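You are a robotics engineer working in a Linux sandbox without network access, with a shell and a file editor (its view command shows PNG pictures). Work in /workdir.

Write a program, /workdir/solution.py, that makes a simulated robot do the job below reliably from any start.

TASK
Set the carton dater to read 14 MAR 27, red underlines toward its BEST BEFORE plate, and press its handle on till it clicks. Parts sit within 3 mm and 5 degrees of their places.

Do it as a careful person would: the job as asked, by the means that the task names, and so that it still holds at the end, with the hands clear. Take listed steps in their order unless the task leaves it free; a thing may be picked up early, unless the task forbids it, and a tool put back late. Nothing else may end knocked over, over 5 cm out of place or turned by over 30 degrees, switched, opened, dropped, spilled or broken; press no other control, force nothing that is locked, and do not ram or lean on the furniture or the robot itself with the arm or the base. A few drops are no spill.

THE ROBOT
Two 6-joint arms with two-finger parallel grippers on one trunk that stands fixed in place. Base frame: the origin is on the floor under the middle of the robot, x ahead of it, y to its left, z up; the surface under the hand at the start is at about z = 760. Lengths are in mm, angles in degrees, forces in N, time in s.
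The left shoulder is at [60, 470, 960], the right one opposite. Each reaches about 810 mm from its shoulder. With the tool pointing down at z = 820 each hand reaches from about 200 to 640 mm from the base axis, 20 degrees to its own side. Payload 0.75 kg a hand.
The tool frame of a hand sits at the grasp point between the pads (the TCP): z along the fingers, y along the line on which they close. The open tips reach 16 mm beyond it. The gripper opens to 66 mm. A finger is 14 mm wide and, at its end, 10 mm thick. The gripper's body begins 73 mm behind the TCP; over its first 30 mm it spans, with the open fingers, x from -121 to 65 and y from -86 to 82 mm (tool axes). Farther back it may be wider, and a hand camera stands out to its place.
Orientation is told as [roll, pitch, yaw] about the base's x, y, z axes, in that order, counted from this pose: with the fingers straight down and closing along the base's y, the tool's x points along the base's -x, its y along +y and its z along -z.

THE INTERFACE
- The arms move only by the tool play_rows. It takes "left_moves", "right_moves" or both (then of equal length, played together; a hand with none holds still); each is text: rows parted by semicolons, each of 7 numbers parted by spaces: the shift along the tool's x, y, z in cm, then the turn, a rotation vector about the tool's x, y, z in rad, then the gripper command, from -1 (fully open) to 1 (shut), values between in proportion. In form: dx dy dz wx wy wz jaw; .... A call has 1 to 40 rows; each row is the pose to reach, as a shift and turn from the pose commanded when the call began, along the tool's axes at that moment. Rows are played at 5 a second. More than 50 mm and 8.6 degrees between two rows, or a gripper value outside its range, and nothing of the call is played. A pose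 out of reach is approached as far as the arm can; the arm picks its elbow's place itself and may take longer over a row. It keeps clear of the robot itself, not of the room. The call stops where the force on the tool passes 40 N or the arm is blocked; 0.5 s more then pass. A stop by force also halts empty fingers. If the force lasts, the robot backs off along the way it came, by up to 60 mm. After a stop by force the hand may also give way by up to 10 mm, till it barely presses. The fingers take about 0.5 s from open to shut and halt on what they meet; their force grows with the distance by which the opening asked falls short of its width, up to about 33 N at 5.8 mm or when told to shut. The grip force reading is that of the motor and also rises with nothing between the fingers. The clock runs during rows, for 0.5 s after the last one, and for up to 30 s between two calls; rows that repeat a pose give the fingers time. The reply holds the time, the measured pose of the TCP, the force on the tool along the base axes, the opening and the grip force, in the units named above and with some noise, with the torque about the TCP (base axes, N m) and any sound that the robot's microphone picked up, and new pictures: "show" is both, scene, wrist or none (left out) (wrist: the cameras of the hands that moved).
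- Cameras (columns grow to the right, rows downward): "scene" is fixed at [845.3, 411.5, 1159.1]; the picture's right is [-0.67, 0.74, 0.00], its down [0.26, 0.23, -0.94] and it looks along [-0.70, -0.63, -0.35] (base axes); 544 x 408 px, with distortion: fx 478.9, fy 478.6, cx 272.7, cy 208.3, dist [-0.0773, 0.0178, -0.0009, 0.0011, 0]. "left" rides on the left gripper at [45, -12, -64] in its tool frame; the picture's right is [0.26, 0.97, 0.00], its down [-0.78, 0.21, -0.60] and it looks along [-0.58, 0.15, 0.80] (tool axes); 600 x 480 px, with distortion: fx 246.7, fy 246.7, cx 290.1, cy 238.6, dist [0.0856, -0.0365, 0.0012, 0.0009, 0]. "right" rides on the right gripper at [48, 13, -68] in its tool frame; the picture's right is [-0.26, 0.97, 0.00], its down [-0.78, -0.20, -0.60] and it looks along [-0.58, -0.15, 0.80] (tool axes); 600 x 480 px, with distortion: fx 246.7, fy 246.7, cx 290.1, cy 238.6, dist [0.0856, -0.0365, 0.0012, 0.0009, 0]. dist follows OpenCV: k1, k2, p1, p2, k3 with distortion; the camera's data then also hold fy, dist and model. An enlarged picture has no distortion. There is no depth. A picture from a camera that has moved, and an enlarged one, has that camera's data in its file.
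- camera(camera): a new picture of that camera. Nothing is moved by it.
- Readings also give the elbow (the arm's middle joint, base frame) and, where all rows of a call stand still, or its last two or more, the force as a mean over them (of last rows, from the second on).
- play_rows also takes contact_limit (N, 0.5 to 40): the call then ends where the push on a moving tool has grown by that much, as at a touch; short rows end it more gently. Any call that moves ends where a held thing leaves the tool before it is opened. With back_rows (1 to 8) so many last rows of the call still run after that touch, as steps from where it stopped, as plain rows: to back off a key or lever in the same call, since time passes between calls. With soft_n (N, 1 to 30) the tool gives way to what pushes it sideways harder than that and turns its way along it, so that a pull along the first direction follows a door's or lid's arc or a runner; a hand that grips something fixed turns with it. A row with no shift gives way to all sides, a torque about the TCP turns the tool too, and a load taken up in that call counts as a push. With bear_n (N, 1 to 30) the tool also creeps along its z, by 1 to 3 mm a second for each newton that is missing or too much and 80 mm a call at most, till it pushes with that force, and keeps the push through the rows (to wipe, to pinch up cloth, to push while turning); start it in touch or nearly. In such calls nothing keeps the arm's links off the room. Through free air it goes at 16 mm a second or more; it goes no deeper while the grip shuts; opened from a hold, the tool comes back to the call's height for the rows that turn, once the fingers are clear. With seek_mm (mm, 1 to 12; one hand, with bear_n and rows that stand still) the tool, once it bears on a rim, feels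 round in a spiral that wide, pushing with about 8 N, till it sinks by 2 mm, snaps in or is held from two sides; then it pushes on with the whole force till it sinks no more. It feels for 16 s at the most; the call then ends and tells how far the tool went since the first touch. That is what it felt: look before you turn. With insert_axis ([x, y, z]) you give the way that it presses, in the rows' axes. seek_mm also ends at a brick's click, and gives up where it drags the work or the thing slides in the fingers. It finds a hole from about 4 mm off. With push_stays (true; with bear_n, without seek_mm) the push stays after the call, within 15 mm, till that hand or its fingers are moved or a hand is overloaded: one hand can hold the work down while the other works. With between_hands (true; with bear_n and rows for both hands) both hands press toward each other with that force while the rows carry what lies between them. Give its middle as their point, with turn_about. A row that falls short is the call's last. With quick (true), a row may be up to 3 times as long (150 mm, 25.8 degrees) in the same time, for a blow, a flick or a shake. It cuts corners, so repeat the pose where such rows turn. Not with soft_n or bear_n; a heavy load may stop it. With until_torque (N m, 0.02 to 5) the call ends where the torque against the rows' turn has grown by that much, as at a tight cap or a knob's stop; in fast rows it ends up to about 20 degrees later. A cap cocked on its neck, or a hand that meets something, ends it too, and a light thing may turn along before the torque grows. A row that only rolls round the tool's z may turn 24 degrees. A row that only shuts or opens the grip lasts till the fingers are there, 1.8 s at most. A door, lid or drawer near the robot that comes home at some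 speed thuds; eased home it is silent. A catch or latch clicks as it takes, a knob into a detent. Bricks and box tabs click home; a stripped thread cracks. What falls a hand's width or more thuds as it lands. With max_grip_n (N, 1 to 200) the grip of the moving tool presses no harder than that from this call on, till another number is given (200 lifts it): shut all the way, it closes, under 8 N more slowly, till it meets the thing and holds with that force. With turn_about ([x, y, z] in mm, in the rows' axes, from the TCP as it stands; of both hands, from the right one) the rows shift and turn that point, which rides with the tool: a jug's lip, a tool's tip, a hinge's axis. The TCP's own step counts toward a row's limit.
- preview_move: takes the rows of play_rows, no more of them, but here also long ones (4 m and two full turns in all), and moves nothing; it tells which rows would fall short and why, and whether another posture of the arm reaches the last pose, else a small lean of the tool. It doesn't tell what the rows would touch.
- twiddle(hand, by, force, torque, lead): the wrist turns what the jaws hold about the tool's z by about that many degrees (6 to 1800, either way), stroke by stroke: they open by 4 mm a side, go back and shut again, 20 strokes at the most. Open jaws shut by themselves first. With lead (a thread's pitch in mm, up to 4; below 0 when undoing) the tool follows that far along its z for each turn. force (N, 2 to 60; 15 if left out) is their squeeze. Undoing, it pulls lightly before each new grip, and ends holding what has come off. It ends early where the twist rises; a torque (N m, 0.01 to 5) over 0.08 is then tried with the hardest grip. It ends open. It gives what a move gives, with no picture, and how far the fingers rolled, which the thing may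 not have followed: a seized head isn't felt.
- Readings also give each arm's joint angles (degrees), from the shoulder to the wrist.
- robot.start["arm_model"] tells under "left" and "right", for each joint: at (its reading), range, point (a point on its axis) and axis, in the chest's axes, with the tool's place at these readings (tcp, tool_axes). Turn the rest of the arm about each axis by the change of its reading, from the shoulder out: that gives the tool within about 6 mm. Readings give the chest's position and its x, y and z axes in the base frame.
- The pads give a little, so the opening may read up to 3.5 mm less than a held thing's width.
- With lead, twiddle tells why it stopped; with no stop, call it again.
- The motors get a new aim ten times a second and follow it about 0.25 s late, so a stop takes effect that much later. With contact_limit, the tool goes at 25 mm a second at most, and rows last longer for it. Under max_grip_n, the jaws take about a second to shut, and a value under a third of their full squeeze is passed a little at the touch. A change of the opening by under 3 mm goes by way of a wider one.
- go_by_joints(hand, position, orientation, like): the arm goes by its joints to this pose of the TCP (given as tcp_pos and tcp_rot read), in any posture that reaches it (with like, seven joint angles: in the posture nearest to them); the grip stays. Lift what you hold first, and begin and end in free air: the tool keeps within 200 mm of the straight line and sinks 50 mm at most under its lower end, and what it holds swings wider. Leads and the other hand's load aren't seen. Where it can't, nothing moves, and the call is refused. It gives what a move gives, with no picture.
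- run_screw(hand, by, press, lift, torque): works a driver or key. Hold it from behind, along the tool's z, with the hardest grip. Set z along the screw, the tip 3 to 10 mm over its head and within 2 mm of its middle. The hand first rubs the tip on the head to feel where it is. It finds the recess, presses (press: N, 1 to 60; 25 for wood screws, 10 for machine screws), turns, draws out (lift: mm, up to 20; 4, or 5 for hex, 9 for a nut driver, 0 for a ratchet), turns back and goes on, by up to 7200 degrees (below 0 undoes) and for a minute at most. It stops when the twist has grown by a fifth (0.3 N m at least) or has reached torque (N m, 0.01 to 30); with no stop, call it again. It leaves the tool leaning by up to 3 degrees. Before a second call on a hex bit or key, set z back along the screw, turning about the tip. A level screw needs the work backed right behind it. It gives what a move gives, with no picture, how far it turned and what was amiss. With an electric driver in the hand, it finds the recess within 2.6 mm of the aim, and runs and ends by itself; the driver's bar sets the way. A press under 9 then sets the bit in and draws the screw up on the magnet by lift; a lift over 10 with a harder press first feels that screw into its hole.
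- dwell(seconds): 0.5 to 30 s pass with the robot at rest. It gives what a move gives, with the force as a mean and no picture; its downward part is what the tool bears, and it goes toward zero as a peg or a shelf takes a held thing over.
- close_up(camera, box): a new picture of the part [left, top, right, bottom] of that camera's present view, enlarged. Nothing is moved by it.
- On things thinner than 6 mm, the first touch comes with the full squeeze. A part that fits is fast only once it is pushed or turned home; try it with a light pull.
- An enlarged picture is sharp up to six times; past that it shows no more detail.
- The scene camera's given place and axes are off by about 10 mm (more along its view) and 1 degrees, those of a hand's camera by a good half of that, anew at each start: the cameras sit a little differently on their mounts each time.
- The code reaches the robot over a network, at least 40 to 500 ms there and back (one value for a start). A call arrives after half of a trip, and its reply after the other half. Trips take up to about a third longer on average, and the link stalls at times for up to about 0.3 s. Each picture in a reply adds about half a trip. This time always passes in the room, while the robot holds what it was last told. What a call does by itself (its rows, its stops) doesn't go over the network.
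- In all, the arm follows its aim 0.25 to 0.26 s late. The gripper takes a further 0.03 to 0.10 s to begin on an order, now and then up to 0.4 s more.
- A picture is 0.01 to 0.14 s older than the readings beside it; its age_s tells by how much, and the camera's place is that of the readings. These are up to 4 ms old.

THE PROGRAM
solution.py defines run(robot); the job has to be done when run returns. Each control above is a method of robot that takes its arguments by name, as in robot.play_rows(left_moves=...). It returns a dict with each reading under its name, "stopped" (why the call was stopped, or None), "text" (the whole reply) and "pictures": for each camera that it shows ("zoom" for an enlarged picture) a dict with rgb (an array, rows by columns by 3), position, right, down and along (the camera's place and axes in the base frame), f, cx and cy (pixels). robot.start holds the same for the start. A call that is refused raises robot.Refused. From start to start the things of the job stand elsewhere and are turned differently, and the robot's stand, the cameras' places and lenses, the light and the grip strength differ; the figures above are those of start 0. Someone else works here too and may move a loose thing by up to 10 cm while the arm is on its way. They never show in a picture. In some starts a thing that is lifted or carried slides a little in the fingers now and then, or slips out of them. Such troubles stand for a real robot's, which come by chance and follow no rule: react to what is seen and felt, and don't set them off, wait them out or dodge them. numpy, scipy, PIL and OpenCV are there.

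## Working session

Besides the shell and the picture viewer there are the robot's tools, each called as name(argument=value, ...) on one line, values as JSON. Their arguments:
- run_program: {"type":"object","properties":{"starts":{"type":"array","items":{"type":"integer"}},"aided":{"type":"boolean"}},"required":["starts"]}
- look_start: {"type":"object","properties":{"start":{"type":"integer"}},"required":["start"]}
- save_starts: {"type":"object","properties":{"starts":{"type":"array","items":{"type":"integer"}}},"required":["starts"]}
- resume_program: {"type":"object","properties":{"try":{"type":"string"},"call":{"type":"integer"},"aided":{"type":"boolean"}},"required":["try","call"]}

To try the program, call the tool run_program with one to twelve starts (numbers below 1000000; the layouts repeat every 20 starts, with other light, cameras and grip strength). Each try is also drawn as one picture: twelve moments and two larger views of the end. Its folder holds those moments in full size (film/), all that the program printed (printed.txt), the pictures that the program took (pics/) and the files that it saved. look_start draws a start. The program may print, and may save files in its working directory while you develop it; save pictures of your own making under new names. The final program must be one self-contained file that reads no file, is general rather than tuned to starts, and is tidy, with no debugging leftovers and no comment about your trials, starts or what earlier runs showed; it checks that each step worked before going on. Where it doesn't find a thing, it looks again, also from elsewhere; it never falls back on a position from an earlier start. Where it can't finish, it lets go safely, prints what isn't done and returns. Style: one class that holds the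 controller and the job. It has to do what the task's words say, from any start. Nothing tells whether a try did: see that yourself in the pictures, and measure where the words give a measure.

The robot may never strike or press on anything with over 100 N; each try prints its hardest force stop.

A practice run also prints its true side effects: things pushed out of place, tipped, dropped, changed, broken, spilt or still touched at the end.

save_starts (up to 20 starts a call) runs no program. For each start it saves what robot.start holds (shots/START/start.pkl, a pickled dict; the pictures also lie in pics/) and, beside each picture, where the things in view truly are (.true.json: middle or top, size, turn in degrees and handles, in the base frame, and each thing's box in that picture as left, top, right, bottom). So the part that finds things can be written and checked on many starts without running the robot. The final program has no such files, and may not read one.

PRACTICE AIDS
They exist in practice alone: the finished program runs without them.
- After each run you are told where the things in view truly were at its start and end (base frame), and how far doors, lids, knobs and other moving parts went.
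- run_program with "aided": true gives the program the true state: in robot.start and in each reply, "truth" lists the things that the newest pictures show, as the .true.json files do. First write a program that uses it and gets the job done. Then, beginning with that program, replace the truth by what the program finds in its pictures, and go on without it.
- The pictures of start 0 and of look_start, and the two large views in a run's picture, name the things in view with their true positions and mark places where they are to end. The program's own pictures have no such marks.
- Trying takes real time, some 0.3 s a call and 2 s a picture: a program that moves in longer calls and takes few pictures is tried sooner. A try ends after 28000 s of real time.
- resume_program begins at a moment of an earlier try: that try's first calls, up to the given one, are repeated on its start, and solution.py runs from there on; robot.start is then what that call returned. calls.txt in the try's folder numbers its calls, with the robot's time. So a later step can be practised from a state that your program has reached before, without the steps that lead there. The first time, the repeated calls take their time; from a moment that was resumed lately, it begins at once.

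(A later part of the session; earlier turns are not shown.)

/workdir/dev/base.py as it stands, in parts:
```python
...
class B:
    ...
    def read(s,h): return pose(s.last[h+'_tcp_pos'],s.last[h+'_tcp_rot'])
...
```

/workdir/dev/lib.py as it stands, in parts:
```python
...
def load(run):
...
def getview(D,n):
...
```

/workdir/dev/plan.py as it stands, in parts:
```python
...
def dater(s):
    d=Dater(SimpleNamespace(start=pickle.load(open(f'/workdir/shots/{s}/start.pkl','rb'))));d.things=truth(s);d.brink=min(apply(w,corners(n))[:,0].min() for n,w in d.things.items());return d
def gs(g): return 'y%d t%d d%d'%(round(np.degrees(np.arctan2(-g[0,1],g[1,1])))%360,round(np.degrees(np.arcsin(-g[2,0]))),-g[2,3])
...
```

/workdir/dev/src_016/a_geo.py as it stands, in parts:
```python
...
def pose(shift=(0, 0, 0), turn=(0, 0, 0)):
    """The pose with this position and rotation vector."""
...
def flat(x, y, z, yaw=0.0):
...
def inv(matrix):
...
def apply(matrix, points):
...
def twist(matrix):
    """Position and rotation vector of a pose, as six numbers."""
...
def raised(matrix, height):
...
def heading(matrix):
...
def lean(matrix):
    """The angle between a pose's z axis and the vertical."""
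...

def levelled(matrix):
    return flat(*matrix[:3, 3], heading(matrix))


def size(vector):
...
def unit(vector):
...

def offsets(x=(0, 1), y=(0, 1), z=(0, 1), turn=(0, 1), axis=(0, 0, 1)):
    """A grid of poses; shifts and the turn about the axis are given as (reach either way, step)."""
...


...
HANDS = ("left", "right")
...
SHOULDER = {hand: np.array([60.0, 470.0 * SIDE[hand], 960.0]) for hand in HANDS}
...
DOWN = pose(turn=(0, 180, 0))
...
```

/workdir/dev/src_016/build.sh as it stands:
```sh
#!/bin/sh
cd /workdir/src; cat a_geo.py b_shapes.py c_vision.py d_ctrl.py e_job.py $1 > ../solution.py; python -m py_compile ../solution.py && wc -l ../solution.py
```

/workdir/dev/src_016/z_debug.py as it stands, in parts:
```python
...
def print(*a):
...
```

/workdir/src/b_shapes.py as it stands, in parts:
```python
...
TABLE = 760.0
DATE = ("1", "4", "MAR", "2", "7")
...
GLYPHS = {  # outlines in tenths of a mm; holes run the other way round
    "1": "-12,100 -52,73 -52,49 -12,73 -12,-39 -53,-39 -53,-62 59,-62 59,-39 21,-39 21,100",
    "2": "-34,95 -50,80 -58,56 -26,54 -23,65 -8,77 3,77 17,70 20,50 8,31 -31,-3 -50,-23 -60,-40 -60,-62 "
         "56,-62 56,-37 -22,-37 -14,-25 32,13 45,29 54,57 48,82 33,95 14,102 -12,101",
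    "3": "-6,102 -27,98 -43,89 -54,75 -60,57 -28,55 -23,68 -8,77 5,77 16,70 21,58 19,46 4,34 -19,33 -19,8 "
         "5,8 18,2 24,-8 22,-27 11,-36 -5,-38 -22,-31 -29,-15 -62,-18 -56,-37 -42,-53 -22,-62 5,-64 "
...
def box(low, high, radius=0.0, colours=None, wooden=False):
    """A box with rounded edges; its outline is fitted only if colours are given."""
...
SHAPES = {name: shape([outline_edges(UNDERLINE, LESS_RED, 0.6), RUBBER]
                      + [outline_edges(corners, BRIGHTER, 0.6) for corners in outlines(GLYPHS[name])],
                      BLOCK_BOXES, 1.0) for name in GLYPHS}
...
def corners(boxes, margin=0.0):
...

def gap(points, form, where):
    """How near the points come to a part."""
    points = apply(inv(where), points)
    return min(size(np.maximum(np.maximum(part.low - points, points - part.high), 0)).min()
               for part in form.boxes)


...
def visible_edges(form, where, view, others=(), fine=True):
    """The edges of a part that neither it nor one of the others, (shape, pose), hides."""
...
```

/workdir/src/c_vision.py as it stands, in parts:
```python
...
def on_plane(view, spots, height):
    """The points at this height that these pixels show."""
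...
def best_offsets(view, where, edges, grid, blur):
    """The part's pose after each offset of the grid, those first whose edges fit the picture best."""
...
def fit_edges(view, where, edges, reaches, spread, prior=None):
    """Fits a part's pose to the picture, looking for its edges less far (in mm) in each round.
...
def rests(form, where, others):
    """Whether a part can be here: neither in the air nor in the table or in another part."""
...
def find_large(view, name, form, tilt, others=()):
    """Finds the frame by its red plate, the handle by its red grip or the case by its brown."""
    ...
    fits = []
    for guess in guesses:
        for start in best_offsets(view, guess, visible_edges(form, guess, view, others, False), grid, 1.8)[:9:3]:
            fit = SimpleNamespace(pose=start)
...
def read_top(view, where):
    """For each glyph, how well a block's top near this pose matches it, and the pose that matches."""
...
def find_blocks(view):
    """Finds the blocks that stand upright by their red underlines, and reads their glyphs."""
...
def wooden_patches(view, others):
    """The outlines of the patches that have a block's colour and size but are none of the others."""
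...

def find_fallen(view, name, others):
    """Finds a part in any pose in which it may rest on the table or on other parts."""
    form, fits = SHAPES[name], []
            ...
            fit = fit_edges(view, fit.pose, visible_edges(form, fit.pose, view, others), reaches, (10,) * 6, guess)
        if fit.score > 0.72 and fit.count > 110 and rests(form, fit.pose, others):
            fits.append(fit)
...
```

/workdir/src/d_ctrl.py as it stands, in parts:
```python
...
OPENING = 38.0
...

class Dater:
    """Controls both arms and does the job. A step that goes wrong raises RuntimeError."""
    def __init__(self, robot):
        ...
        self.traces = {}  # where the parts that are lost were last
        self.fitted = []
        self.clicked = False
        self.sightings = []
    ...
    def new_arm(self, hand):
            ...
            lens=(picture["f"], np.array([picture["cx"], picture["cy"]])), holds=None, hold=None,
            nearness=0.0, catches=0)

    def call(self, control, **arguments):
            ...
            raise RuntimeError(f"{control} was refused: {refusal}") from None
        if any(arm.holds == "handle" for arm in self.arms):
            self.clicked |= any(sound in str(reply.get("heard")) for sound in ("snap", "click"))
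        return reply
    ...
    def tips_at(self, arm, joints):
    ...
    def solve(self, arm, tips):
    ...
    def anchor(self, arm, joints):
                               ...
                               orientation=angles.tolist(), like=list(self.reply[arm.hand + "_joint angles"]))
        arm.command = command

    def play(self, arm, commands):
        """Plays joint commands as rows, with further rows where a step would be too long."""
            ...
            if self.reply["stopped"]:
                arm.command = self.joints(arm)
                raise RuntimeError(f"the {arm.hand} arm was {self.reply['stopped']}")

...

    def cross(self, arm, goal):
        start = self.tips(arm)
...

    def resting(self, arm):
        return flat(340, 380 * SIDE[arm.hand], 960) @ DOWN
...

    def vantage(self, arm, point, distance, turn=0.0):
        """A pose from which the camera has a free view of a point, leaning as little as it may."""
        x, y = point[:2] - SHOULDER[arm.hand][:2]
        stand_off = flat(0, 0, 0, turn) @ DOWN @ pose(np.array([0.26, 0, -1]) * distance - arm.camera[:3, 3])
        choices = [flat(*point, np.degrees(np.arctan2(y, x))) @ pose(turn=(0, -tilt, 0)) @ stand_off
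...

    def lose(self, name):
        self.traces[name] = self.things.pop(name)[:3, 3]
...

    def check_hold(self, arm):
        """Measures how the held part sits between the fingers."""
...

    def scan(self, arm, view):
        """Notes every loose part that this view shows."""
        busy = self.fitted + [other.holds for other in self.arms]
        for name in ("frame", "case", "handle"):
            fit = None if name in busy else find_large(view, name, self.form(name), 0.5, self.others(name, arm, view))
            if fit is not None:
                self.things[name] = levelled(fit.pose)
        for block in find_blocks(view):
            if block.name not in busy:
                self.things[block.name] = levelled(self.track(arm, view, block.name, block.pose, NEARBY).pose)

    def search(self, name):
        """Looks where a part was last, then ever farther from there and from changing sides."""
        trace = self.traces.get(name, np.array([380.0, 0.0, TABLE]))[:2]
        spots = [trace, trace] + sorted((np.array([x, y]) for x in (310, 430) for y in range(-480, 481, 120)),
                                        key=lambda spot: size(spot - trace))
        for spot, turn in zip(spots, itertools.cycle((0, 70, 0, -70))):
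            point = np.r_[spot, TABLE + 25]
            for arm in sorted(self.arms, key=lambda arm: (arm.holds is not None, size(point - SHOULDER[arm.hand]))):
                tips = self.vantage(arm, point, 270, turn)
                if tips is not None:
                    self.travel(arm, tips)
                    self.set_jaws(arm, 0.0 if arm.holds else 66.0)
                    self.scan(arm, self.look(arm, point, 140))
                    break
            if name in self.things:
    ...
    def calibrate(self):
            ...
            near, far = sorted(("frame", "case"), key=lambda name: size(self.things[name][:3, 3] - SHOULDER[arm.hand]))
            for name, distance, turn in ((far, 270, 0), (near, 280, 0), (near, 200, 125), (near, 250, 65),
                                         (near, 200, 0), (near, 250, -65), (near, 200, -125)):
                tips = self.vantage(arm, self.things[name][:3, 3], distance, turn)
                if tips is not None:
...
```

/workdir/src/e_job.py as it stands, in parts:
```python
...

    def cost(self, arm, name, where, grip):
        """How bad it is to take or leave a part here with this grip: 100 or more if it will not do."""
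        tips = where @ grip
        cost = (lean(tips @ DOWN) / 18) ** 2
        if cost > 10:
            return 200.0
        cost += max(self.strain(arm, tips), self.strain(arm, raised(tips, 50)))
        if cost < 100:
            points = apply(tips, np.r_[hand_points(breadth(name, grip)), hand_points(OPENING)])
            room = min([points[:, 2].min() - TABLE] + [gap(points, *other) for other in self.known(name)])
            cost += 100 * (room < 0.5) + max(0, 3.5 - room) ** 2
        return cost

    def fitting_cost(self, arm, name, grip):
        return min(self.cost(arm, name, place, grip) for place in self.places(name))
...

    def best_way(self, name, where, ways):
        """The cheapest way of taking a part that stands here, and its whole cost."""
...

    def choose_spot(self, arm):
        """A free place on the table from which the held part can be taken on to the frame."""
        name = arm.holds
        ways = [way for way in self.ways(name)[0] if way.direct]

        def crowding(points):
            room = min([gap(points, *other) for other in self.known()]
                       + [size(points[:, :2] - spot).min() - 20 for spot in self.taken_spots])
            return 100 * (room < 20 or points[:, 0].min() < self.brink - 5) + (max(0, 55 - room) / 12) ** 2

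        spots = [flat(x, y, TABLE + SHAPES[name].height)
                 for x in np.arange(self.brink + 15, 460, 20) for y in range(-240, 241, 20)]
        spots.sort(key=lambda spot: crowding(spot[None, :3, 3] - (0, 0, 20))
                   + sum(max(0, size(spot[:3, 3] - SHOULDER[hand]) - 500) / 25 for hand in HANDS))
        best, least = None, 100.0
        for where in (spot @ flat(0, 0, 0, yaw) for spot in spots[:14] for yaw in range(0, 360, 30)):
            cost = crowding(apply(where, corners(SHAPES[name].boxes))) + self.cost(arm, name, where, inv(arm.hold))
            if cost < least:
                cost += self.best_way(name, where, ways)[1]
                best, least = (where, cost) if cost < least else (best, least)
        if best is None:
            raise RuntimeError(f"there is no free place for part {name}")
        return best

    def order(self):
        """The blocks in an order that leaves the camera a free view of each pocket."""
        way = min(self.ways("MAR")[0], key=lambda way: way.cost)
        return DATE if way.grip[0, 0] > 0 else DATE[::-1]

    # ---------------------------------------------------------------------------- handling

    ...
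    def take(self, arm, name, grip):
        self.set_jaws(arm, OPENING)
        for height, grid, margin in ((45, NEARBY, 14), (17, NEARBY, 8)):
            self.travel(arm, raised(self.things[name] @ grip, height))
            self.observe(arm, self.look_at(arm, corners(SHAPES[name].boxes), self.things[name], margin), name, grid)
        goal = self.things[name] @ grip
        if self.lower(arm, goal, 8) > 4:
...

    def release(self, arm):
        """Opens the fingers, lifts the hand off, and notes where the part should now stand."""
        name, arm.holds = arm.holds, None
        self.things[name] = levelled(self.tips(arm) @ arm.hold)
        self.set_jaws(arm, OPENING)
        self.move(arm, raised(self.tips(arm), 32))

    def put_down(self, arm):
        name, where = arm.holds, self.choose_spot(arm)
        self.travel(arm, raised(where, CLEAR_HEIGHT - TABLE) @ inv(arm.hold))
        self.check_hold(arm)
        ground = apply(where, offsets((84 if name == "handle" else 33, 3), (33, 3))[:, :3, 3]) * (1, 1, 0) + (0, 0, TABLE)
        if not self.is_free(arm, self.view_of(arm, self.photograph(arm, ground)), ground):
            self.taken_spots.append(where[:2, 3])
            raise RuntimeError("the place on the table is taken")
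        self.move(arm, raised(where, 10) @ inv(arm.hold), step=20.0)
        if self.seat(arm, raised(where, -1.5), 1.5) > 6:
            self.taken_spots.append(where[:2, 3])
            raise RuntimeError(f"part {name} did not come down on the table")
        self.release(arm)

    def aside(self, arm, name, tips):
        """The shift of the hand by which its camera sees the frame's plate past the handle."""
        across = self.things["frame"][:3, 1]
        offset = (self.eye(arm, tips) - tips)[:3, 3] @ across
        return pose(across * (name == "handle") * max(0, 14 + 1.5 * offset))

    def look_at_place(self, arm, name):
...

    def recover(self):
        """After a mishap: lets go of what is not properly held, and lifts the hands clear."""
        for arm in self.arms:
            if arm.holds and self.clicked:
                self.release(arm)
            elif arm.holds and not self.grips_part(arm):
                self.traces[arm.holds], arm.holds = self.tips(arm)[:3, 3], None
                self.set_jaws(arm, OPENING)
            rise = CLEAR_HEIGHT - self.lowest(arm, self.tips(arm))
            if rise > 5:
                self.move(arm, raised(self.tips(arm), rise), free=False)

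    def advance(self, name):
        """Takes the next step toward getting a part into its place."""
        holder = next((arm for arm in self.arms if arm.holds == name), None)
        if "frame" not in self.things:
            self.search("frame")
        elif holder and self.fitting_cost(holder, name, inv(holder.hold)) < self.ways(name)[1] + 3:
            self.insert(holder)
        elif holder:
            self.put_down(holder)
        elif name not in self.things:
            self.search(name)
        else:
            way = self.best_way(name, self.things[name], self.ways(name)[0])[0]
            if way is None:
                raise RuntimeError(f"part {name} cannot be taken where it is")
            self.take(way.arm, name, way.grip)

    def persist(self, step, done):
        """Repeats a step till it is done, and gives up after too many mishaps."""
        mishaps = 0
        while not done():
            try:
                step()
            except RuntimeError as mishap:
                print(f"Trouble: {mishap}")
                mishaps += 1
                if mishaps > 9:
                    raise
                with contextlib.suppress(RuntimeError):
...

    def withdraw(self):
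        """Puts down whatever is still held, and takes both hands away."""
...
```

```bash
cd /workdir; grep -l "left the tool" runs/*/log.txt runs/*/printed.txt 2>/dev/null; for d in runs/01[3-6]*; do echo -n "$(basename $d): takes $(grep -c '>> take' $d/log.txt) troubles $(grep -c Trouble $d/log.txt) | "; done; echo; cat dev/lib.py; ls runs/016_start4; tail -5 runs/016_start4/calls.txt | cut -c1-200; grep -n "left the tool" -B6 -A12 runs/016_start4/log.txt | cut -c1-220 | head -40
```

```text
runs/016_start4/log.txt
runs/016_start4/printed.txt
013_start0: takes  troubles  | 013_start2: takes  troubles  | 013_start3: takes  troubles  | 014_start0: takes 9 troubles 1 | 014_start2: takes 12 troubles 1 | 014_start3: takes 6 troubles 2 | 014_start4: takes 6 troubles 6 | 014_start7: takes 1 troubles 6 | 014_start8: takes 6 troubles 2 | 015_start1: takes 0 troubles 0 | 015_start10: takes 0 troubles 0 | 015_start11: takes 0 troubles 0 | 015_start12: takes 0 troubles 0 | 015_start13: takes 0 troubles 0 | 015_start14: takes 0 troubles 0 | 015_start4: takes 0 troubles 0 | 015_start6: takes 0 troubles 0 | 015_start7: takes 0 troubles 0 | 015_start9: takes 0 troubles 0 | 016_start4: takes 7 troubles 10 | 016_start7: takes 10 troubles 0 | 
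import os,pickle,json,glob,time
exec(''.join(open('/workdir/src/'+f).read() for f in('a_geo.py','b_shapes.py','c_vision.py')))
from sheet import sheet
np.set_printoptions(precision=2,suppress=True,linewidth=200)
def mkview(p,rd=None,h=None,shift=(0,0,0)):
    im=p['rgb'];K=np.array([[p['f'],0,p['cx']],[0,p.get('fy',p['f']),p['cy']],[0,0,1.]]);edge_=None
    if 'dist' in p:
        m=cv2.initUndistortRectifyMap(K,np.array(p['dist']),None,K,im.shape[1::-1],cv2.CV_32FC1)
        edge_=cv2.erode(cv2.remap(np.ones(im.shape[:2],np.uint8),*m,0),np.ones((7,7)))==0;im=cv2.remap(im,*m,cv2.INTER_CUBIC)
    U,_,V=np.linalg.svd(np.c_[p['right'],p['down'],p['along']]);T=pose(p['position']);T[:3,:3]=U@V
    v=SimpleNamespace(image=im.astype(np.float32),focal=p['f'],centre=np.array([p['cx'],p['cy']]),pose=T,mask=np.zeros(im.shape[:2],np.float32))
    if rd is not None: v.mask=finger_mask(v,read_pose(rd,h)@pose(shift)@TIPS,rd[h+'_grip_width'])
    if edge_ is not None: v.mask[edge_]=1
    return v
def draw(v,fits,k=1,mask=True):
    im=v.image.clip(0,255).astype(np.uint8)[...,::-1].copy()
    if mask: im[...,0][v.mask>0]=120
    im=cv2.resize(im,None,fx=k,fy=k,interpolation=cv2.INTER_CUBIC)
    for f in fits:
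        if f is None: continue
        if hasattr(f,'edges'):
            for u,g in zip(project(v,apply(f.pose,f.edges[:,:3])),f.good):
                if abs(u).max()<5000: cv2.circle(im,tuple(np.round(((u+.5)*k-.5)*16).astype(int)),12,(0,255,0) if g else (255,0,255),-1,cv2.LINE_AA,4)
        else:
            u=project(v,apply(f.pose,np.c_[rectangle(-10,10,-13,13),np.zeros(4)]))*k
            cv2.polylines(im,[u.astype(np.int32)],True,(0,255,0));cv2.putText(im,'%s %.2f'%(f.name,f.score),tuple(u[0].astype(int)),0,.45,(255,255,0),1)
    return im
def load(run):
    d=glob.glob(f'/workdir/runs/{run}*')[0];D=SimpleNamespace(**pickle.load(open(d+'/dbg.pkl','rb')));D.dir=d
    files=sorted(glob.glob(d+'/pics/*zoom.json'));meta=[json.load(open(f)) for f in files];D.V={};k=0;last=None
    for w in D.views:
        if w['n'] not in D.V:
            while not(abs(meta[k]['f']-w['focal'])<.06 and abs(meta[k]['cx']-w['centre'][0])<.06 and abs(meta[k]['cy']-w['centre'][1])<.06):k+=1
            w['file']=files[k][:-4]+'png';k+=1
        else: w['file']=D.V[w['n']]['file']
        D.V[w['n']]=w
    return D
def getview(D,n):
    w=D.V[n];v=SimpleNamespace(**w);v.image=(cv2.imread(w['file'])[...,::-1]*w['balance']).astype(np.float32);v.mask=finger_mask(v,v.tips,v.width);return v
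def show(D,ns,out='a.png',cols=3,k=1,fits=True,mask=False):
    L=[]
    for n in ns:
        im=draw(getview(D,n),[f for m,_,f in D.fits if m==n] if fits else [],k,mask);cv2.putText(im,str(n),(5,22),0,.8,(0,255,255),2);L.append(im)
    sheet(L,out,cols,int(600*k),int(480*k))
calls.txt
dbg.pkl
film
film.png
log.txt
pics
printed.txt
solution.py
435 951.5 s play_rows
436 951.6 s close_up
437 960.6 s play_rows
438 964.0 s play_rows
439 969.1 s play_rows
372-   nd 618.2 r d [ 2.66  1.17 -0.12] err [-0.9   0.11  0.22] spin -0.20 
373-   nd 619.8 r d [ 0.79  0.34 -0.03] err [0.46 0.32 0.02] spin 0.12 
374-   nd 621.2 r d [-0.46 -0.2   0.02] err [0.4  0.08 0.19] spin -0.01 
375-   mv 625.0 r 6 d [-0. -0. 30.] err [-2.3  -0.51 -2.17] dq [ 0.01  0.24  0.15  0.12  0.21 -0.1 ] ('F', [-0.2, -0.7, -1.6])
376-  pic 75 track handle score 0.89 n 170 moved [-0.66  0.23  0.05 -0.48 -0.01  0.11] at [ 406.46 -316.2   856.27] 30.6
377-625.0 >> insert ['right']
378:   TEXT 628.3 ['stopped in row 10 (right hand): the held thing left the tool; the commanded pose is now the measured one'] None 'stopped in row 10 (right hand): the held thing left the tool; the commanded pose is now
379:Trouble: the right arm was stopped in row 10 (right hand): the held thing left the tool; the commanded pose is now the measured one
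380-628.3 >> recover []
381-629.7 >> search ['handle']
382-   mv 631.7 r 4 d [-15.12 -23.02  81.06] err [-2.08 -3.62 10.9 ] dq [-0.56 -2.38  0.72  0.29 -0.22  0.24] 
383-   mv 638.6 r 15 d [ 36.52   6.7  -11.41] err [-0.58 -4.92 11.59] dq [-0.61 -1.98  0.33 -0.04  0.09  0.43] 
384-   mv 643.7 r 15 d [  6.33  46.7  -11.59] err [-0.79 -3.23  9.56] dq [-0.34 -1.5   0.23  0.01  0.21  0.01] 
385-   mv 649.4 r 17 d [-13.33 -78.32  -9.56] err [ 0.84 -2.93  9.28] dq [-0.7  -1.57  0.14  0.38 -0.26 -0.2 ] 
386-   mv 654.9 r 20 d [-101.46   82.38   -9.28] err [ 0.06 -1.36  8.25] dq [ 0.07 -1.54  0.04 -0.43  0.05  0.94] 
387-   mv 660.1 r 15 d [  25.69 -114.49   -8.25] err [ 0.11 -1.94  7.04] dq [-0.78 -1.53  0.09  0.53 -0.11 -0.22] 
388-   mv 666.0 r 15 d [ 94.53 237.68  -7.04] err [ 1.33 -2.01  4.36] dq [-0.03 -0.67  0.24 -0.57 -0.21  0.6 ] 
389-   mv 672.3 r 15 d [-142.32   23.08   -4.36] err [2.51 0.77 7.28] dq [ 0.36 -0.59 -0.59 -1.15  0.18  1.13] 
390-   mv 679.2 r 16 d [ 120.3  -367.57   -7.28] err [-1.25 -3.57 -0.5 ] dq [-1.3  -0.08  0.2   1.14 -0.01 -0.68] 
391-   mv 683.7 r 15 d [-87.87 -11.46   0.5 ] err [-1.81 -2.53  4.16] dq [-1.55 -1.21  0.24  1.15 -0.04 -0.88] grep: runs/013_start0/log.txt: No such file or directory
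grep: runs/013_start0/log.txt: No such file or directory
grep: runs/013_start2/log.txt: No such file or directory
grep: runs/013_start2/log.txt: No such file or directory
grep: runs/013_start3/log.txt: No such file or directory
grep: runs/013_start3/log.txt: No such file or directory
```

```bash
cd /workdir/dev; cat > t45.py <<'E'
from lib import *
import collections
J={'dater frame','dater handle','type case'}
rows=[]
for s in range(20):
    T={}
    for f in glob.glob(f'/workdir/shots/{s}/pics/*.true.json'):
        for t in json.load(open(f))['things']: T[t['name']]=t
    if not T: continue
    o=[(n,t) for n,t in T.items() if n not in J and 'block' not in n]
    print(s,' '.join('%s(%d,%d)'%(n[6:7] if n!='type case' else 'c',*T[n]['centre'][:2]) for n in J if n in T),'|',' '.join('%s(%d,%d r%d h%d)'%(n[:8],*t['centre'][:2],max(t.get('size',[0,0])[:2])/2,t['foot_top_z'][1]-760) for n,t in o if 'centre' in t and 'foot_top_z' in t))
E
python t45.py | cut -c1-230
cat > t46.py <<'E'
from lib import *
D=load('016_start7');seen=set()
for n,name,f in D.fits:
    if name in GLYPHS and D.V[n]['holds'] is None:
        v=getview(D,n);d=size(v.pose[:3,3]-f.pose[:3,3]);key=(name,int(d/60))
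        if key in seen or name in('9','3','MAY','2'): continue
        seen.add(key);out=[]
        oth=[(SHAPES[k],w) for k,w in v.things.items() if k!=name]
        for tl in ((0,0),(5,0),(0,5),(10,0),(0,10),(-10,0),(20,0),(0,20)):
            g=f.pose@pose(turn=(*tl,0));fit=SimpleNamespace(pose=g)
            for reaches in ((2,1.2),(.7,.4,.4)): fit=fit_edges(v,fit.pose,visible_edges(SHAPES[name],fit.pose,v,oth),reaches,(8,8,4,.3,.3,8),g)
            out.append(fit.score)
        print(n,name,int(d),'%.2f'%f.score,np.array(out))
E
python t46.py
```

```text
0 h(373,-317) f(430,-130) c(401,109) | waybill (575,-420 r50 h2) label ba(575,-420 r55 h1) teacup(580,-70 r56 h62)
1 h(387,-416) f(372,-107) c(331,118) | waybill (575,-420 r50 h2) label ba(575,-420 r55 h1) teacup(570,50 r56 h62) thank-yo(560,190 r63 h2)
2 h(425,-224) f(457,-97) c(433,197) | waybill (625,-270 r50 h2) label ba(625,-270 r55 h1)
3 h(326,-152) f(432,41) c(347,264) | teacup(580,130 r56 h62) waybill (575,-220 r50 h2) label ba(575,-220 r55 h1)
4 h(404,-321) f(348,-55) c(383,151) | teacup(580,30 r56 h62) waybill (575,-320 r50 h2) label ba(575,-320 r55 h1)
6 h(483,-224) f(290,-188) c(362,134) | teacup(570,200 r56 h62) teaspoon(660,170 r70 h14) thank-yo(560,340 r63 h2)
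7 h(365,-258) f(404,-82) c(378,221) | teacup(630,80 r56 h62) waybill (625,-270 r50 h2) label ba(625,-270 r55 h1)
8 h(407,-161) f(350,25) c(442,260) | teacup(630,80 r56 h62) thank-yo(610,340 r63 h2) waybill (625,-270 r50 h2)
9 h(436,-281) f(322,-118) c(387,89) | teacup(580,-70 r56 h62) thank-yo(560,190 r63 h2) teaspoon(660,20 r70 h14)
10 h(343,-272) f(423,-90) c(390,213) | teacup(580,30 r56 h62) waybill (575,-320 r50 h2) label ba(575,-320 r55 h1)
11 h(459,-164) f(331,-132) c(379,112) | teacup(570,50 r56 h62) waybill (575,-420 r50 h2) label ba(575,-420 r55 h1)
12 h(488,-81) f(389,163) c(399,346) | teacup(620,300 r56 h62) waybill (625,-170 r50 h2) label ba(625,-170 r55 h1)
13 h(452,-330) f(448,-108) c(414,137) | teacup(630,-20 r56 h62) thank-yo(610,240 r63 h2) waybill (625,-370 r50 h2)
14 h(379,-222) f(423,-51) c(378,172) | teacup(580,30 r56 h62) waybill (575,-320 r50 h2) label ba(575,-320 r55 h1)
15 h(367,-245) f(428,-25) c(436,174) | teacup(630,30 r56 h62) thank-yo(610,290 r63 h2) waybill (625,-320 r50 h2)
16 h(479,-148) f(459,45) c(368,294) | teacup(630,180 r56 h62) thank-yo(610,440 r63 h2) teaspoon(710,270 r70 h14)
17 h(337,-218) f(327,-27) c(412,207) | teacup(580,30 r56 h62) thank-yo(560,290 r63 h2) waybill (575,-320 r50 h2)
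18 h(404,0) f(375,-170) c(335,174) | teacup(580,30 r56 h62) thank-yo(560,290 r63 h2) waybill (575,-320 r50 h2)
19 h(295,-178) f(382,8) c(354,251) | teacup(580,130 r56 h62) thank-yo(560,390 r63 h2) waybill (575,-220 r50 h2)
22 1 270 0.99 [0.99 0.97 0.92 0.86 0.88 0.79 0.64 0.73]
22 4 291 0.96 [0.96 0.89 0.94 0.86 0.82 0.7  0.66 0.61]
22 7 261 0.95 [0.95 1.   0.94 0.84 0.86 0.72 0.68 0.75]
22 MAR 274 0.94 [0.94 0.97 0.96 0.96 0.83 0.76 0.9  0.73]
23 1 133 0.94 [0.94 0.79 0.77 0.66 0.81 0.84 0.51 0.74]
24 1 101 1.00 [1.   0.78 0.76 0.65 0.79 0.8  0.43 0.71]
32 4 129 0.98 [0.99 0.92 0.86 0.76 0.72 0.64 0.48 0.56]
33 4 101 0.93 [0.93 0.85 0.79 0.64 0.7  0.64 0.47 0.55]
46 MAR 124 1.00 [1.   0.96 0.86 0.82 0.66 0.67 0.56 0.51]
47 MAR 101 1.00 [1.   0.92 0.81 0.78 0.62 0.61 0.57 0.45]
74 7 125 0.99 [1.   0.92 0.85 0.71 0.69 0.65 0.47 0.61]
75 7 103 0.96 [0.97 0.85 0.77 0.66 0.73 0.53 0.51 0.55]
```

```bash
cd /workdir/src; cp -r . ../dev/src_017; python - <<'E'
import re
def sub(f,a,b,n=1):
    s=open(f).read(); assert s.count(a)>=1,(f,a); open(f,'w').write(s.replace(a,b) if n==0 else s.replace(a,b,n))

# geometry
sub('a_geo.py','''def levelled(matrix):
    return flat(*matrix[:3, 3], heading(matrix))
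''','''def askew(matrix):
    return lean(matrix) > 6


def levelled(matrix):
    return flat(*matrix[:3, 3], heading(matrix))
''')
sub('b_shapes.py','''def gap(points, form, where):
    """How near the points come to a part."""
    points = apply(inv(where), points)
    return min(size(np.maximum(np.maximum(part.low - points, points - part.high), 0)).min()
               for part in form.boxes)
''','''def distance(points, part):
    """How near the points come to a box."""
    return size(np.maximum(np.maximum(part.low - points, points - part.high) + part.radius, 0)).min() - part.radius


def gap(points, form, where):
    """How near the points come to a part."""
    points = apply(inv(where), points)
    return min(distance(points, part) for part in form.boxes)
''')
# vision
sub('c_vision.py','''def find_fallen(view, name, others):
    """Finds a part in any pose in which it may rest on the table or on other parts."""''','''def reads(view, name, where):
    """Whether a part shows no other glyph than its own."""
    return name not in GLYPHS or lean(where) > 30 or read_top(view, where)[0].name == name


def settled(view, form, where):
    """A measured pose, made level if it nearly is, and otherwise kept out of the table."""
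    if not askew(where):
        return levelled(where)
    ray = view.pose[:3, 3] - where[:3, 3]
    return pose(ray / ray[2] * max(0, TABLE - apply(where, corners(form.boxes, -0.7))[:, 2].min())) @ where


def find_fallen(view, name, others, hints=()):
    """Finds a part in any pose in which it may rest on the table or on other parts."""''')
sub('c_vision.py','    for guess in guesses:\n        fit = SimpleNamespace(pose=best_offsets(view, guess, visible_edges(form, guess, view), grid, blur)[0])',
 '    for guess in (*hints, *guesses):\n        fit = SimpleNamespace(pose=best_offsets(view, guess, visible_edges(form, guess, view), grid, blur)[0])')
sub('c_vision.py','if fit.score > 0.72 and fit.count > 110 and rests(form, fit.pose, others):','if fit.score > 0.72 and fit.count > 110 and rests(form, fit.pose, others) and reads(view, name, fit.pose):')

s=open('d_ctrl.py').read()
head=s[:s.index('class Dater:')]
new='''# ------------------------------------------------------------------------------------- grips
# A grip is the pose of the fingertips in a part's frame. Costs of 100 or more mean: it will not do.

FAR = 500.0  # farther from the robot than this, unknown things may stand on the table
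BODY = box((-125, -86, -200), (64, 82, -89))  # the gripper's body, in the frame of the tips
REGRASP = 25.0  # the cost of leaving a fallen part on its side for one more try


def grasp(depth, yaw, tilt, shift=0, beyond=0):
    """A grip about a point on a part's axis; shift and tilt go toward the camera's side of the hand."""
    return flat(0, 0, -depth, yaw) @ DOWN @ pose((shift, 0, 0), (0, -tilt, 0)) @ pose((0, 0, beyond))


def grips(name):
    """The ways of holding a standing part, each with what speaks against it."""
    if name == "handle":
        return [(grasp(14, yaw, tilt, 10), 0) for yaw in (0, 180) for tilt in (0, 15, 30, -15)]
    return [(grasp(depth, yaw, tilt), (depth < 10) + 4 * (yaw % 180 > 0))
            for depth in (10, 7) for yaw in (0, 90, 180, 270) for tilt in (0, 15, 30, -15)]


def righting_grips(name, where):
    """The same for a part that is askew: a block is held by its head, a lying handle by one of its posts."""
    if name != "handle":
        return [(grasp(7, yaw, tilt, beyond=beyond), 2 * (beyond < 0))
                for beyond in (3, -1) for yaw in (0, 90, 180, 270) for tilt in range(-180, 180, 10)]
    if lean(where) < 45:
        return grips(name)
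    return [(pose((x, 0, 0)) @ grasp(depth, yaw, side * tilt, beyond=5), 0) for x in (-49, 49) for yaw in (90, 270)
            for depth in (30, 32, 34, 36, 38) for side in (-1, 1) for tilt in range(60, 125, 8)]


def attitudes(name):
    """The poses in which a fallen part may be set on the table, each with the cost of what is left to do."""
    if name == "handle":
        turns = [((side * tilt, 0, 0), cost) for tilt, cost in ((6, 1), (12, 3), (99, REGRASP)) for side in (-1, 1)]
    else:
        turns = [(tilt * axis, cost) for tilt, cost in ((10, 2), (82, REGRASP)) for axis in RING[::2]]
    for turn, cost in [((0, 0, 0), 0)] + turns:
        where = pose(turn=turn)
        yield raised(where, TABLE - apply(where, corners(SHAPES[name].boxes))[:, 2].min()), cost


def breadth(name, grip):
    """How wide a part is between the fingers."""
    held = min(SHAPES[name].boxes, key=lambda part: max(0, distance(apply(grip, [(0, 0, -4)]), part)))
    return abs(grip[:3, 1]) @ (held.high - held.low)


def opening(name, grip):
    return min(38.0, breadth(name, grip) + 16)


def way_off(name, where, grip):
    """The shift by which the open fingers leave a part: upward, unless the handle's bar is over them."""
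    if name == "handle" and lean(where) < 45 < lean(grip @ DOWN):
        return -40 * unit((where @ grip)[:3, 2] * (1, 1, 0))
    return np.array([0, 0, 32.0])


FINGER_GRID = np.array([(x, side, out * (1.5 + 0.4 * up), up)
                        for up in (0, 4, 9, 14, 20, 26, 38, 52) for side in (-1, 1) for out in (0, 1)
                        for x in (-5 - 0.32 * up, 0, 5 + 0.22 * up)])
BODY_POINTS = np.array([(x, y, z) for x in np.linspace(-125, 64, 5) for y in np.linspace(-86, 82, 5) for z in (-89, -119)]
                       + [(62, y, -72) for y in (-34, 0, 34)])  # the last ones are on the camera


def hand_points(width):
    """Points on the fingers and on the gripper's body, in the frame of the tips."""
    x, side, out, up = FINGER_GRID.T
    return np.r_[np.c_[x, side * (width / 2 + out), -up], BODY_POINTS]


def slant(tips):
    """The cost of leaning the hand."""
    angle = lean(tips @ DOWN)
    return (angle / 18) ** 2 if angle < 63 else 200.0


def cramping(name, where, grip, others):
    """The cost of having little room for the hand at a part, and on its way off."""
    tips, shift = where @ grip, way_off(name, where, grip)
    points = np.vstack([apply(tips, hand_points(opening(name, grip))) + share * shift for share in (0, 0.2, 0.5, 1)])
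    room = gap(points, SHAPES[name], where) if lean(where) > 45 else np.inf
    points = np.r_[points, apply(tips, hand_points(breadth(name, grip)))]
    room = min(room, points[:, 2].min() - TABLE)
    for form, other in others:
        room = min(room, gap(points, form, other), distance(apply(inv(tips) @ other, corners(form.boxes)), BODY))
    body = apply(tips, BODY_POINTS)
    reckless = body[:, 2].min() < TABLE + 12 or np.any((body[:, 0] > FAR) & (body[:, 2] < TABLE + 70))
    return 100 * (room < 0.5) + max(0, 3.5 - room) ** 2 + 15 * reckless


# --------------------------------------------------------------------------------------- job

CLEAR_HEIGHT = TABLE + 85  # whatever travels stays above this
CARRY_HEIGHT = TABLE + 52  # but a load goes lower where it can, so that it would not fall far
FINEST = np.array([0.05, 0, 0, 0.12, 0.12, 0.35])  # smaller turns of the joints are not tried
SHOULDER_ONLY = np.arange(6) == 1
RELAY = 10.0  # the cost of putting a part down and taking it again
STILL = (8, 8, 4, 0.3, 0.3, 8)  # spread of the pose of a part that stands level
LOOSE = (8, 8, 8, 4, 4, 4)  # and of one that is askew
IN_HAND = np.array([(4, 0.7, 4), (0.7, 8, 0.7)])  # the pads leave a part free to slide and to pivot only
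NEARBY = offsets((7, 1), (7, 1), (9, 4.5), (6, 3))
CLOSE_BY = offsets((3, 0.6), (3, 0.6), (2, 2), (1.5, 1.5))
SLID = offsets((9, 1), z=(9, 1), turn=(24, 3), axis=(0, 1, 0))


'''
open('d_ctrl.py','w').write(new+s[len(head):])
sub('a_geo.py','''def offsets(x=''','''RING = np.array([flat(0, 0, 0, yaw)[:3, 0] for yaw in range(0, 360, 45)])  # eight level directions


def offsets(x=''')
f='d_ctrl.py'
sub(f,'''        self.fitted = []
''','''        self.strays = set()  # the parts that have been lost, and so may have fallen over
        self.fitted = []
''')
sub(f,'nearness=0.0, catches=0)','nearness=0.0, catches=0, righting=False, stopped=False)')
sub(f,'''        if any(arm.holds == "handle" for arm in self.arms):
''','''        if set(DATE) <= set(self.fitted):
''')
sub(f,'''        arm.command = command

    def play''','''        arm.command, arm.stopped = command, False

    def play''')
sub(f,'''                arm.command = self.joints(arm)
''','''                arm.command, arm.stopped = self.aim(arm, self.joints(arm)), True
''')
s=open(f).read()
a=s.index('    def cross(self, arm, goal):'); b=s.index('    def resting(')
s=s[:a]+'''    def safe_height(self, arm, start, goal):
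        """How high a hand and its load have to stay on their way."""
        if not arm.holds or arm.righting:
            return CLEAR_HEIGHT
        load = np.vstack([apply(self.tips_at(arm, joints) @ arm.hold, corners(SHAPES[arm.holds].boxes))
                          for joints in self.line(arm, start, goal, 20.0)])
        tall = [where[:2, 3] for where in self.things.values() if where[2, 3] > CARRY_HEIGHT - 8]
        if load[:, 0].max() > FAR or any(size(load[:, :2] - spot).min() < 110 for spot in tall):
            return CLEAR_HEIGHT
        return CARRY_HEIGHT

    def cross(self, arm, goal):
        start, step = self.tips(arm), 16.0 if arm.holds else 40.0
        if size(goal[:2, 3] - start[:2, 3]) > 12 or size(twist(inv(start) @ goal)[3:]) > 10:
            height = self.safe_height(arm, start, goal)

            def lifted(tips):
                return raised(tips, max(0, height - self.lowest(arm, tips)))

            across = [self.solve(arm, lifted(self.tips_at(arm, joints)))
                      for joints in self.line(arm, lifted(start), lifted(goal), step)]
            path = self.line(arm, start, lifted(start), 20.0)[1:] + across + self.line(arm, lifted(goal), goal, 20.0)[1:]
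        else:
            path = self.line(arm, start, goal, 20.0)
        self.follow(arm, path)
        if size(self.tips(arm)[:3, 3] - goal[:3, 3]) > 20:
            arm.stopped = True
            raise RuntimeError(f"the {arm.hand} arm did not get where it should")

'''+s[b:]
a=s.index('    def lose(self, name):'); b=s.index('    def check_hold(')
s=s[:a]+'''    def forget(self, name, trace):
        self.things.pop(name, None)
        self.traces[name] = trace[:3, 3]
        self.strays.add(name)

    def lose(self, name):
        self.forget(name, self.things[name])
        raise RuntimeError(f"part {name} is not where it was expected")

    def observe(self, arm, view, name, grid):
        """Measures a loose part anew, and forgets it if it is gone."""
        where = self.things[name]
        tilt = inv(levelled(where)) @ where
        fit = self.track(arm, view, name, where, inv(tilt) @ grid @ tilt, LOOSE if askew(where) else STILL)
        if fit.score < 0.65 or not reads(view, name, fit.pose):
            self.lose(name)
        self.things[name] = settled(view, SHAPES[name], fit.pose)

'''+s[b:]
a=s.index('    def scan(self, arm, view):'); b=s.index('    def search(')
s=s[:a]+'''    def scan(self, arm, view):
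        """Notes every loose part that this view shows standing."""
        busy = self.fitted + [other.holds for other in self.arms]
        for name in ("frame", "case", "handle"):
            fit = None if name in busy else find_large(view, name, self.form(name), 0.5, self.others(name, arm, view))
            if fit is not None and (name != "handle" or rests(SHAPES[name], fit.pose, self.known(name))):
                self.things[name] = levelled(fit.pose)
        for block in find_blocks(view):
            fit = None if block.name in busy else self.track(arm, view, block.name, block.pose, NEARBY)
            if fit is not None and fit.score > 0.65:
                self.things[block.name] = levelled(fit.pose)

    def seek_fallen(self, arm, view, name):
        """Looks for a part that may lie anyhow; what may be a block gets a closer look."""
        hints = [self.things[name]] if name in self.things else []
        points = [on_plane(view, patch, TABLE + 20).mean(0) for patch in wooden_patches(view, self.known(name))]
        points = [hint[:3, 3] for hint in hints] or sorted(points, key=lambda point: size(point - self.traces[name]))
        for view in [view] if name == "handle" else (self.look(arm, point, 40) for point in points[:4]):
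            fit = find_fallen(view, name, self.others(name, arm, view), hints)
            if fit is not None:
                self.things[name] = settled(view, SHAPES[name], fit.pose)
                return

'''+s[b:]
s=s.replace('''        spots = [trace, trace] + sorted((np.array([x, y]) for x in (310, 430) for y in range(-480, 481, 120)),
                                        key=lambda spot: size(spot - trace))
        for spot, turn in zip(spots, itertools.cycle((0, 70, 0, -70))):''','''        spots = [trace] * 3 + sorted((np.array([x, y]) for x in (310, 430) for y in range(-480, 481, 120)),
                                     key=lambda spot: size(spot - trace))
        for spot, turn in zip(spots, itertools.cycle((0, 70, -70, 0))):''')
s=s.replace('''                    self.scan(arm, self.look(arm, point, 140))
                    break''','''                    view = self.look(arm, point, 140)
                    self.scan(arm, view)
                    if name != "frame" and name in self.strays:
                        self.seek_fallen(arm, view, name)
                    break''')
s=s.replace('def vantage(self, arm, point, distance, turn=0.0)','def vantage(self, arm, point, reach, turn=0.0)').replace('np.array([0.26, 0, -1]) * distance -','np.array([0.26, 0, -1]) * reach -')
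s=s.replace('for name, distance, turn in (','for name, reach, turn in (').replace('self.things[name][:3, 3], distance, turn)','self.things[name][:3, 3], reach, turn)')
s=s.replace('''((far, 270, 0), (near, 280, 0), (near, 200, 125), (near, 250, 65),
                                         (near''','''((far, 270, 0), (near, 280, 0), (near, 200, 125), (near, 250, 65),
                                      (near''')
open(f,'w').write(s)

f='e_job.py'; s=open(f).read()
a=s.index('    def cost(self'); b=s.index('    def fitting_cost')
s=s[:a]+'''    def cost(self, arm, name, where, grip):
        """How bad it is to take or leave a part here with this grip."""
        tips = where @ grip
        cost = slant(tips)
        if cost < 100:
            cost += max(self.strain(arm, tips), self.strain(arm, raised(tips, 50)))
        if cost < 100:
            cost += cramping(name, where, grip, self.known(name))
        return cost

'''+s[b:]
a=s.index('    def best_way(')
s=s[:a]+'''    def righting_ways(self, name, where):
        """Every way of holding a part that is askew, with the cost of then setting it down."""
        ways, ends = [], list(attitudes(name))
        for grip, drawback in righting_grips(name, where):
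            cost = min((left + slant(end @ grip) + cramping(name, end, grip, [])
                        for end, left in ends if slant(end @ grip) < 100), default=100)
            ways += [SimpleNamespace(arm=arm, grip=grip, cost=cost + drawback) for arm in self.arms]
        return ways

'''+s[a:]
a=s.index('    def choose_spot('); b=s.index('    def order(')
s=s[:a]+'''    def choose_spot(self, arm):
        """A pose on a free part of the table from which the held part can be taken on to the frame."""
        name = arm.holds
        ends = list(attitudes(name))
        onward = [way for way in self.ways(name)[0] if way.direct or arm.righting]
        again = self.righting_ways(name, ends[-1][0]) if arm.righting else []

        def crowding(points):
            room = min([gap(points, *other) for other in self.known()]
                       + [size(points[:, :2] - spot).min() - 20 for spot in self.taken_spots])
            return 100 * (room < 20 or points[:, 0].min() < self.brink - 5) + (max(0, 55 - room) / 12) ** 2

        spots = [pose((x, y, 0)) for x in np.arange(self.brink + 15, 460, 20) for y in range(-240, 241, 20)]
        spots.sort(key=lambda spot: crowding(apply(spot, [(0, 0, TABLE + 15)]))
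                   + sum(max(0, size(apply(spot @ ends[0][0], (0, 0, 0)) - SHOULDER[hand]) - 500) / 25 for hand in HANDS))
        best, least = None, 100.0
        for end, left in ends if arm.righting else ends[:1]:
            for spot, yaw in itertools.product(spots[:14] + spots[14::6] * arm.righting, range(0, 360, 30)):
                where, standing = (spot @ flat(0, 0, 0, yaw) @ attitude for attitude in (end, ends[0][0]))
                cost = left + self.cost(arm, name, where, inv(arm.hold)) if left < least else left
                if cost < least:
                    cost += crowding(apply(where, corners(SHAPES[name].boxes)))
                if cost < least:
                    cost += self.best_way(name, *((where, again) if lean(where) > 45 else (standing, onward)))[1]
                    best, least = (where, cost) if cost < least else (best, least)
        if best is None:
            raise RuntimeError(f"there is no free place for part {name}")
        return best

'''+s[b:]
s=s.replace('''        self.set_jaws(arm, OPENING)
        for height, grid, margin in ((45, NEARBY, 14), (17, NEARBY, 8)):
            self.travel(arm, raised(self.things[name] @ grip, height))
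            self.observe(arm, self.look_at(arm, corners(SHAPES[name].boxes), self.things[name], margin), name, grid)
''','''        arm.righting = askew(self.things[name])
        self.set_jaws(arm, opening(name, grip))
        for height, margin in ((45, 14), (17 + 9 * arm.righting, 8)):
            self.travel(arm, raised(self.things[name] @ grip, height))
            self.observe(arm, self.look_at(arm, corners(SHAPES[name].boxes), self.things[name], margin), name, NEARBY)
''')
a=s.index('    def release('); b=s.index('    def aside(')
s=s[:a]+'''    def release(self, arm):
        """Opens the fingers, takes the hand off, and notes where the part should now stand."""
        name, where, grip = arm.holds, self.tips(arm) @ arm.hold, inv(arm.hold)
        arm.holds, self.things[name] = None, levelled(where)
        if arm.righting:
            self.forget(name, where)
        self.set_jaws(arm, opening(name, grip))
        self.move(arm, pose(way_off(name, where, grip)) @ self.tips(arm))

    def put_down(self, arm):
        name, where = arm.holds, self.choose_spot(arm)
        self.travel(arm, raised(where, 65) @ inv(arm.hold))
        self.check_hold(arm)
        if self.cost(arm, name, where, inv(arm.hold)) >= 100:
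            raise RuntimeError(f"part {name} has slid too far for this place")
        area = offsets((84 if name == "handle" else 33, 3), (33, 3))[:, :3, 3]
        ground = apply(flat(*where[:2, 3], TABLE, heading(where)), area)
        if not self.is_free(arm, self.view_of(arm, self.photograph(arm, ground)), ground):
            self.taken_spots.append(where[:2, 3])
            raise RuntimeError("the place on the table is taken")
        self.move(arm, raised(where, 10) @ inv(arm.hold), step=20.0)
        if self.seat(arm, raised(where, -1.5), 1.5) > 6 + 3 * arm.righting:
            self.taken_spots.append(where[:2, 3])
            raise RuntimeError(f"part {name} did not come down on the table")
        self.release(arm)

'''+s[b:]
a=s.index('    def recover('); b=s.index('    def withdraw(')
s=s[:a]+'''    def recover(self):
        """After a mishap: lets go of what is not properly held, and lifts the hands clear."""
        for arm in self.arms:
            if arm.holds and not self.grips_part(arm):
                self.forget(arm.holds, self.tips(arm))
                width, arm.holds = opening(arm.holds, inv(arm.hold)), None
                self.set_jaws(arm, width)
            elif arm.holds and self.clicked:
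                self.release(arm)
            rise = (CARRY_HEIGHT if arm.holds else CLEAR_HEIGHT) - self.lowest(arm, self.tips(arm))
            if rise > 5:
                self.move(arm, raised(self.tips(arm), rise), free=False)
            if arm.stopped:
                self.anchor(arm, self.solve(arm, raised(self.tips(arm), 15)))

    def advance(self, name):
        """Takes the next step toward getting a part into its place."""
        holder = next((arm for arm in self.arms if arm.holds == name), None)
        if "frame" not in self.things:
            self.search("frame")
        elif holder:
            fits = self.fitting_cost(holder, name, inv(holder.hold)) < self.ways(name)[1] + 3
            (self.insert if fits and not holder.righting else self.put_down)(holder)
        elif name not in self.things:
            self.search(name)
        else:
            where = self.things[name]
            way = self.best_way(name, where, self.righting_ways(name, where) if askew(where) else self.ways(name)[0])[0]
            if way is None:
                self.forget(name, where)
                raise RuntimeError(f"part {name} cannot be taken where it is")
            self.take(way.arm, name, way.grip)

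    def persist(self, step, done):
        """Repeats a step till it is done, and gives up after too many tries or mishaps."""
        tries = mishaps = 0
        while not done():
            tries += 1
            if tries > 40 or mishaps > 9:
                raise RuntimeError("too much has gone wrong")
            try:
                step()
            except RuntimeError as mishap:
                print(f"Trouble: {mishap}")
                mishaps += 1
                with contextlib.suppress(RuntimeError):
                    self.recover()

'''+s[b:]
open(f,'w').write(s)
E
grep -n "OPENING\|distance" *.py | grep -v "^t_\|^e_test" | cut -c1-170; ./build.sh z_debug.py; cd ../dev; sed -i 's/corners(n))/corners(SHAPES[n].boxes))/' plan.py; timeout 500 python plan.py 0 4 12 16
```

```text
b_shapes.py:117:def distance(points, part):
b_shapes.py:125:    return min(distance(points, part) for part in form.boxes)
c_vision.py:249:    distances = models @ seen / (seen @ seen)
c_vision.py:251:    for index in np.argsort(size(models - distances[:, None] * seen))[:400]:
c_vision.py:254:            shift = np.linalg.pinv(COMPASS) @ (reaches * distances[index] - spans[index])
c_vision.py:255:            where = pose((*shift, distances[index]))
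d_ctrl.py:46:    held = min(SHAPES[name].boxes, key=lambda part: max(0, distance(apply(grip, [(0, 0, -4)]), part)))
d_ctrl.py:88:        room = min(room, gap(points, form, other), distance(apply(inv(tips) @ other, corners(form.boxes)), BODY))
1564 ../solution.py
== 0 frame [ 430. -130.] 72 handle [ 373. -317.] -117
    7: l[y0 t0 d10] pick 0.0 put [336. -20.] 59 0.9 r[y0 t0 d10] pick 0.0 fit 0.0
    MAR: l[y0 t0 d10] pick 0.0 put [336. -20.] 59 0.9 r[y0 t0 d10] pick 0.0 fit 0.0
    4: r[y180 t15 d7] pick 3.3 fit 1.4
    1: l[y0 t0 d10] pick 0.0 put [336. -20.] 59 0.9 r[y0 t0 d10] pick 0.0 fit 0.0
    handle: r[y0 t0 d14] pick 0.0 fit 0.0
    8.3s
== 4 frame [348. -55.] -110 handle [ 404. -321.] 30
    1: l[y0 t15 d10] pick 0.7 fit 0.8
    4: l[y0 t15 d7] pick 0.7 fit 1.8
    MAR: l[y0 t15 d7] pick 0.7 fit 3.4
    2: l[y0 t15 d7] pick 0.7 fit 7.2
    7: l[y0 t0 d10] pick 0.0 put [307.  60.] -149 0.0 r[y180 t15 d10] pick 0.7 fit 0.8
    handle: r[y0 t0 d14] pick 0.0 fit 0.0
    4.0s
== 12 frame [389. 163.] 1 handle [488. -81.] -157
    7: l[y0 t0 d10] pick 0.0 fit 0.0
    MAR: l[y0 t0 d10] pick 0.0 fit 0.0
    1: l[y0 t0 d10] pick 0.0 fit 0.0
    handle: r[y180 t15 d14] pick 0.7 put [323.   0.] -90 0.7 l[y0 t0 d14] pick 0.0 fit 0.0
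    4.4s
== 16 frame [459.  45.] 133 handle [ 479. -148.] -23
    1: l[y180 t15 d10] pick 0.7 fit 3.8
    MAR: l[y180 t15 d10] pick 0.7 fit 0.8
    7: l[y180 t0 d10] pick 0.0 fit 0.0
    handle: r[y0 t0 d14] pick 0.0 put [320. -40.] 90 0.0 l[y180 t15 d14] pick 0.7 fit 0.7
    4.1s
```

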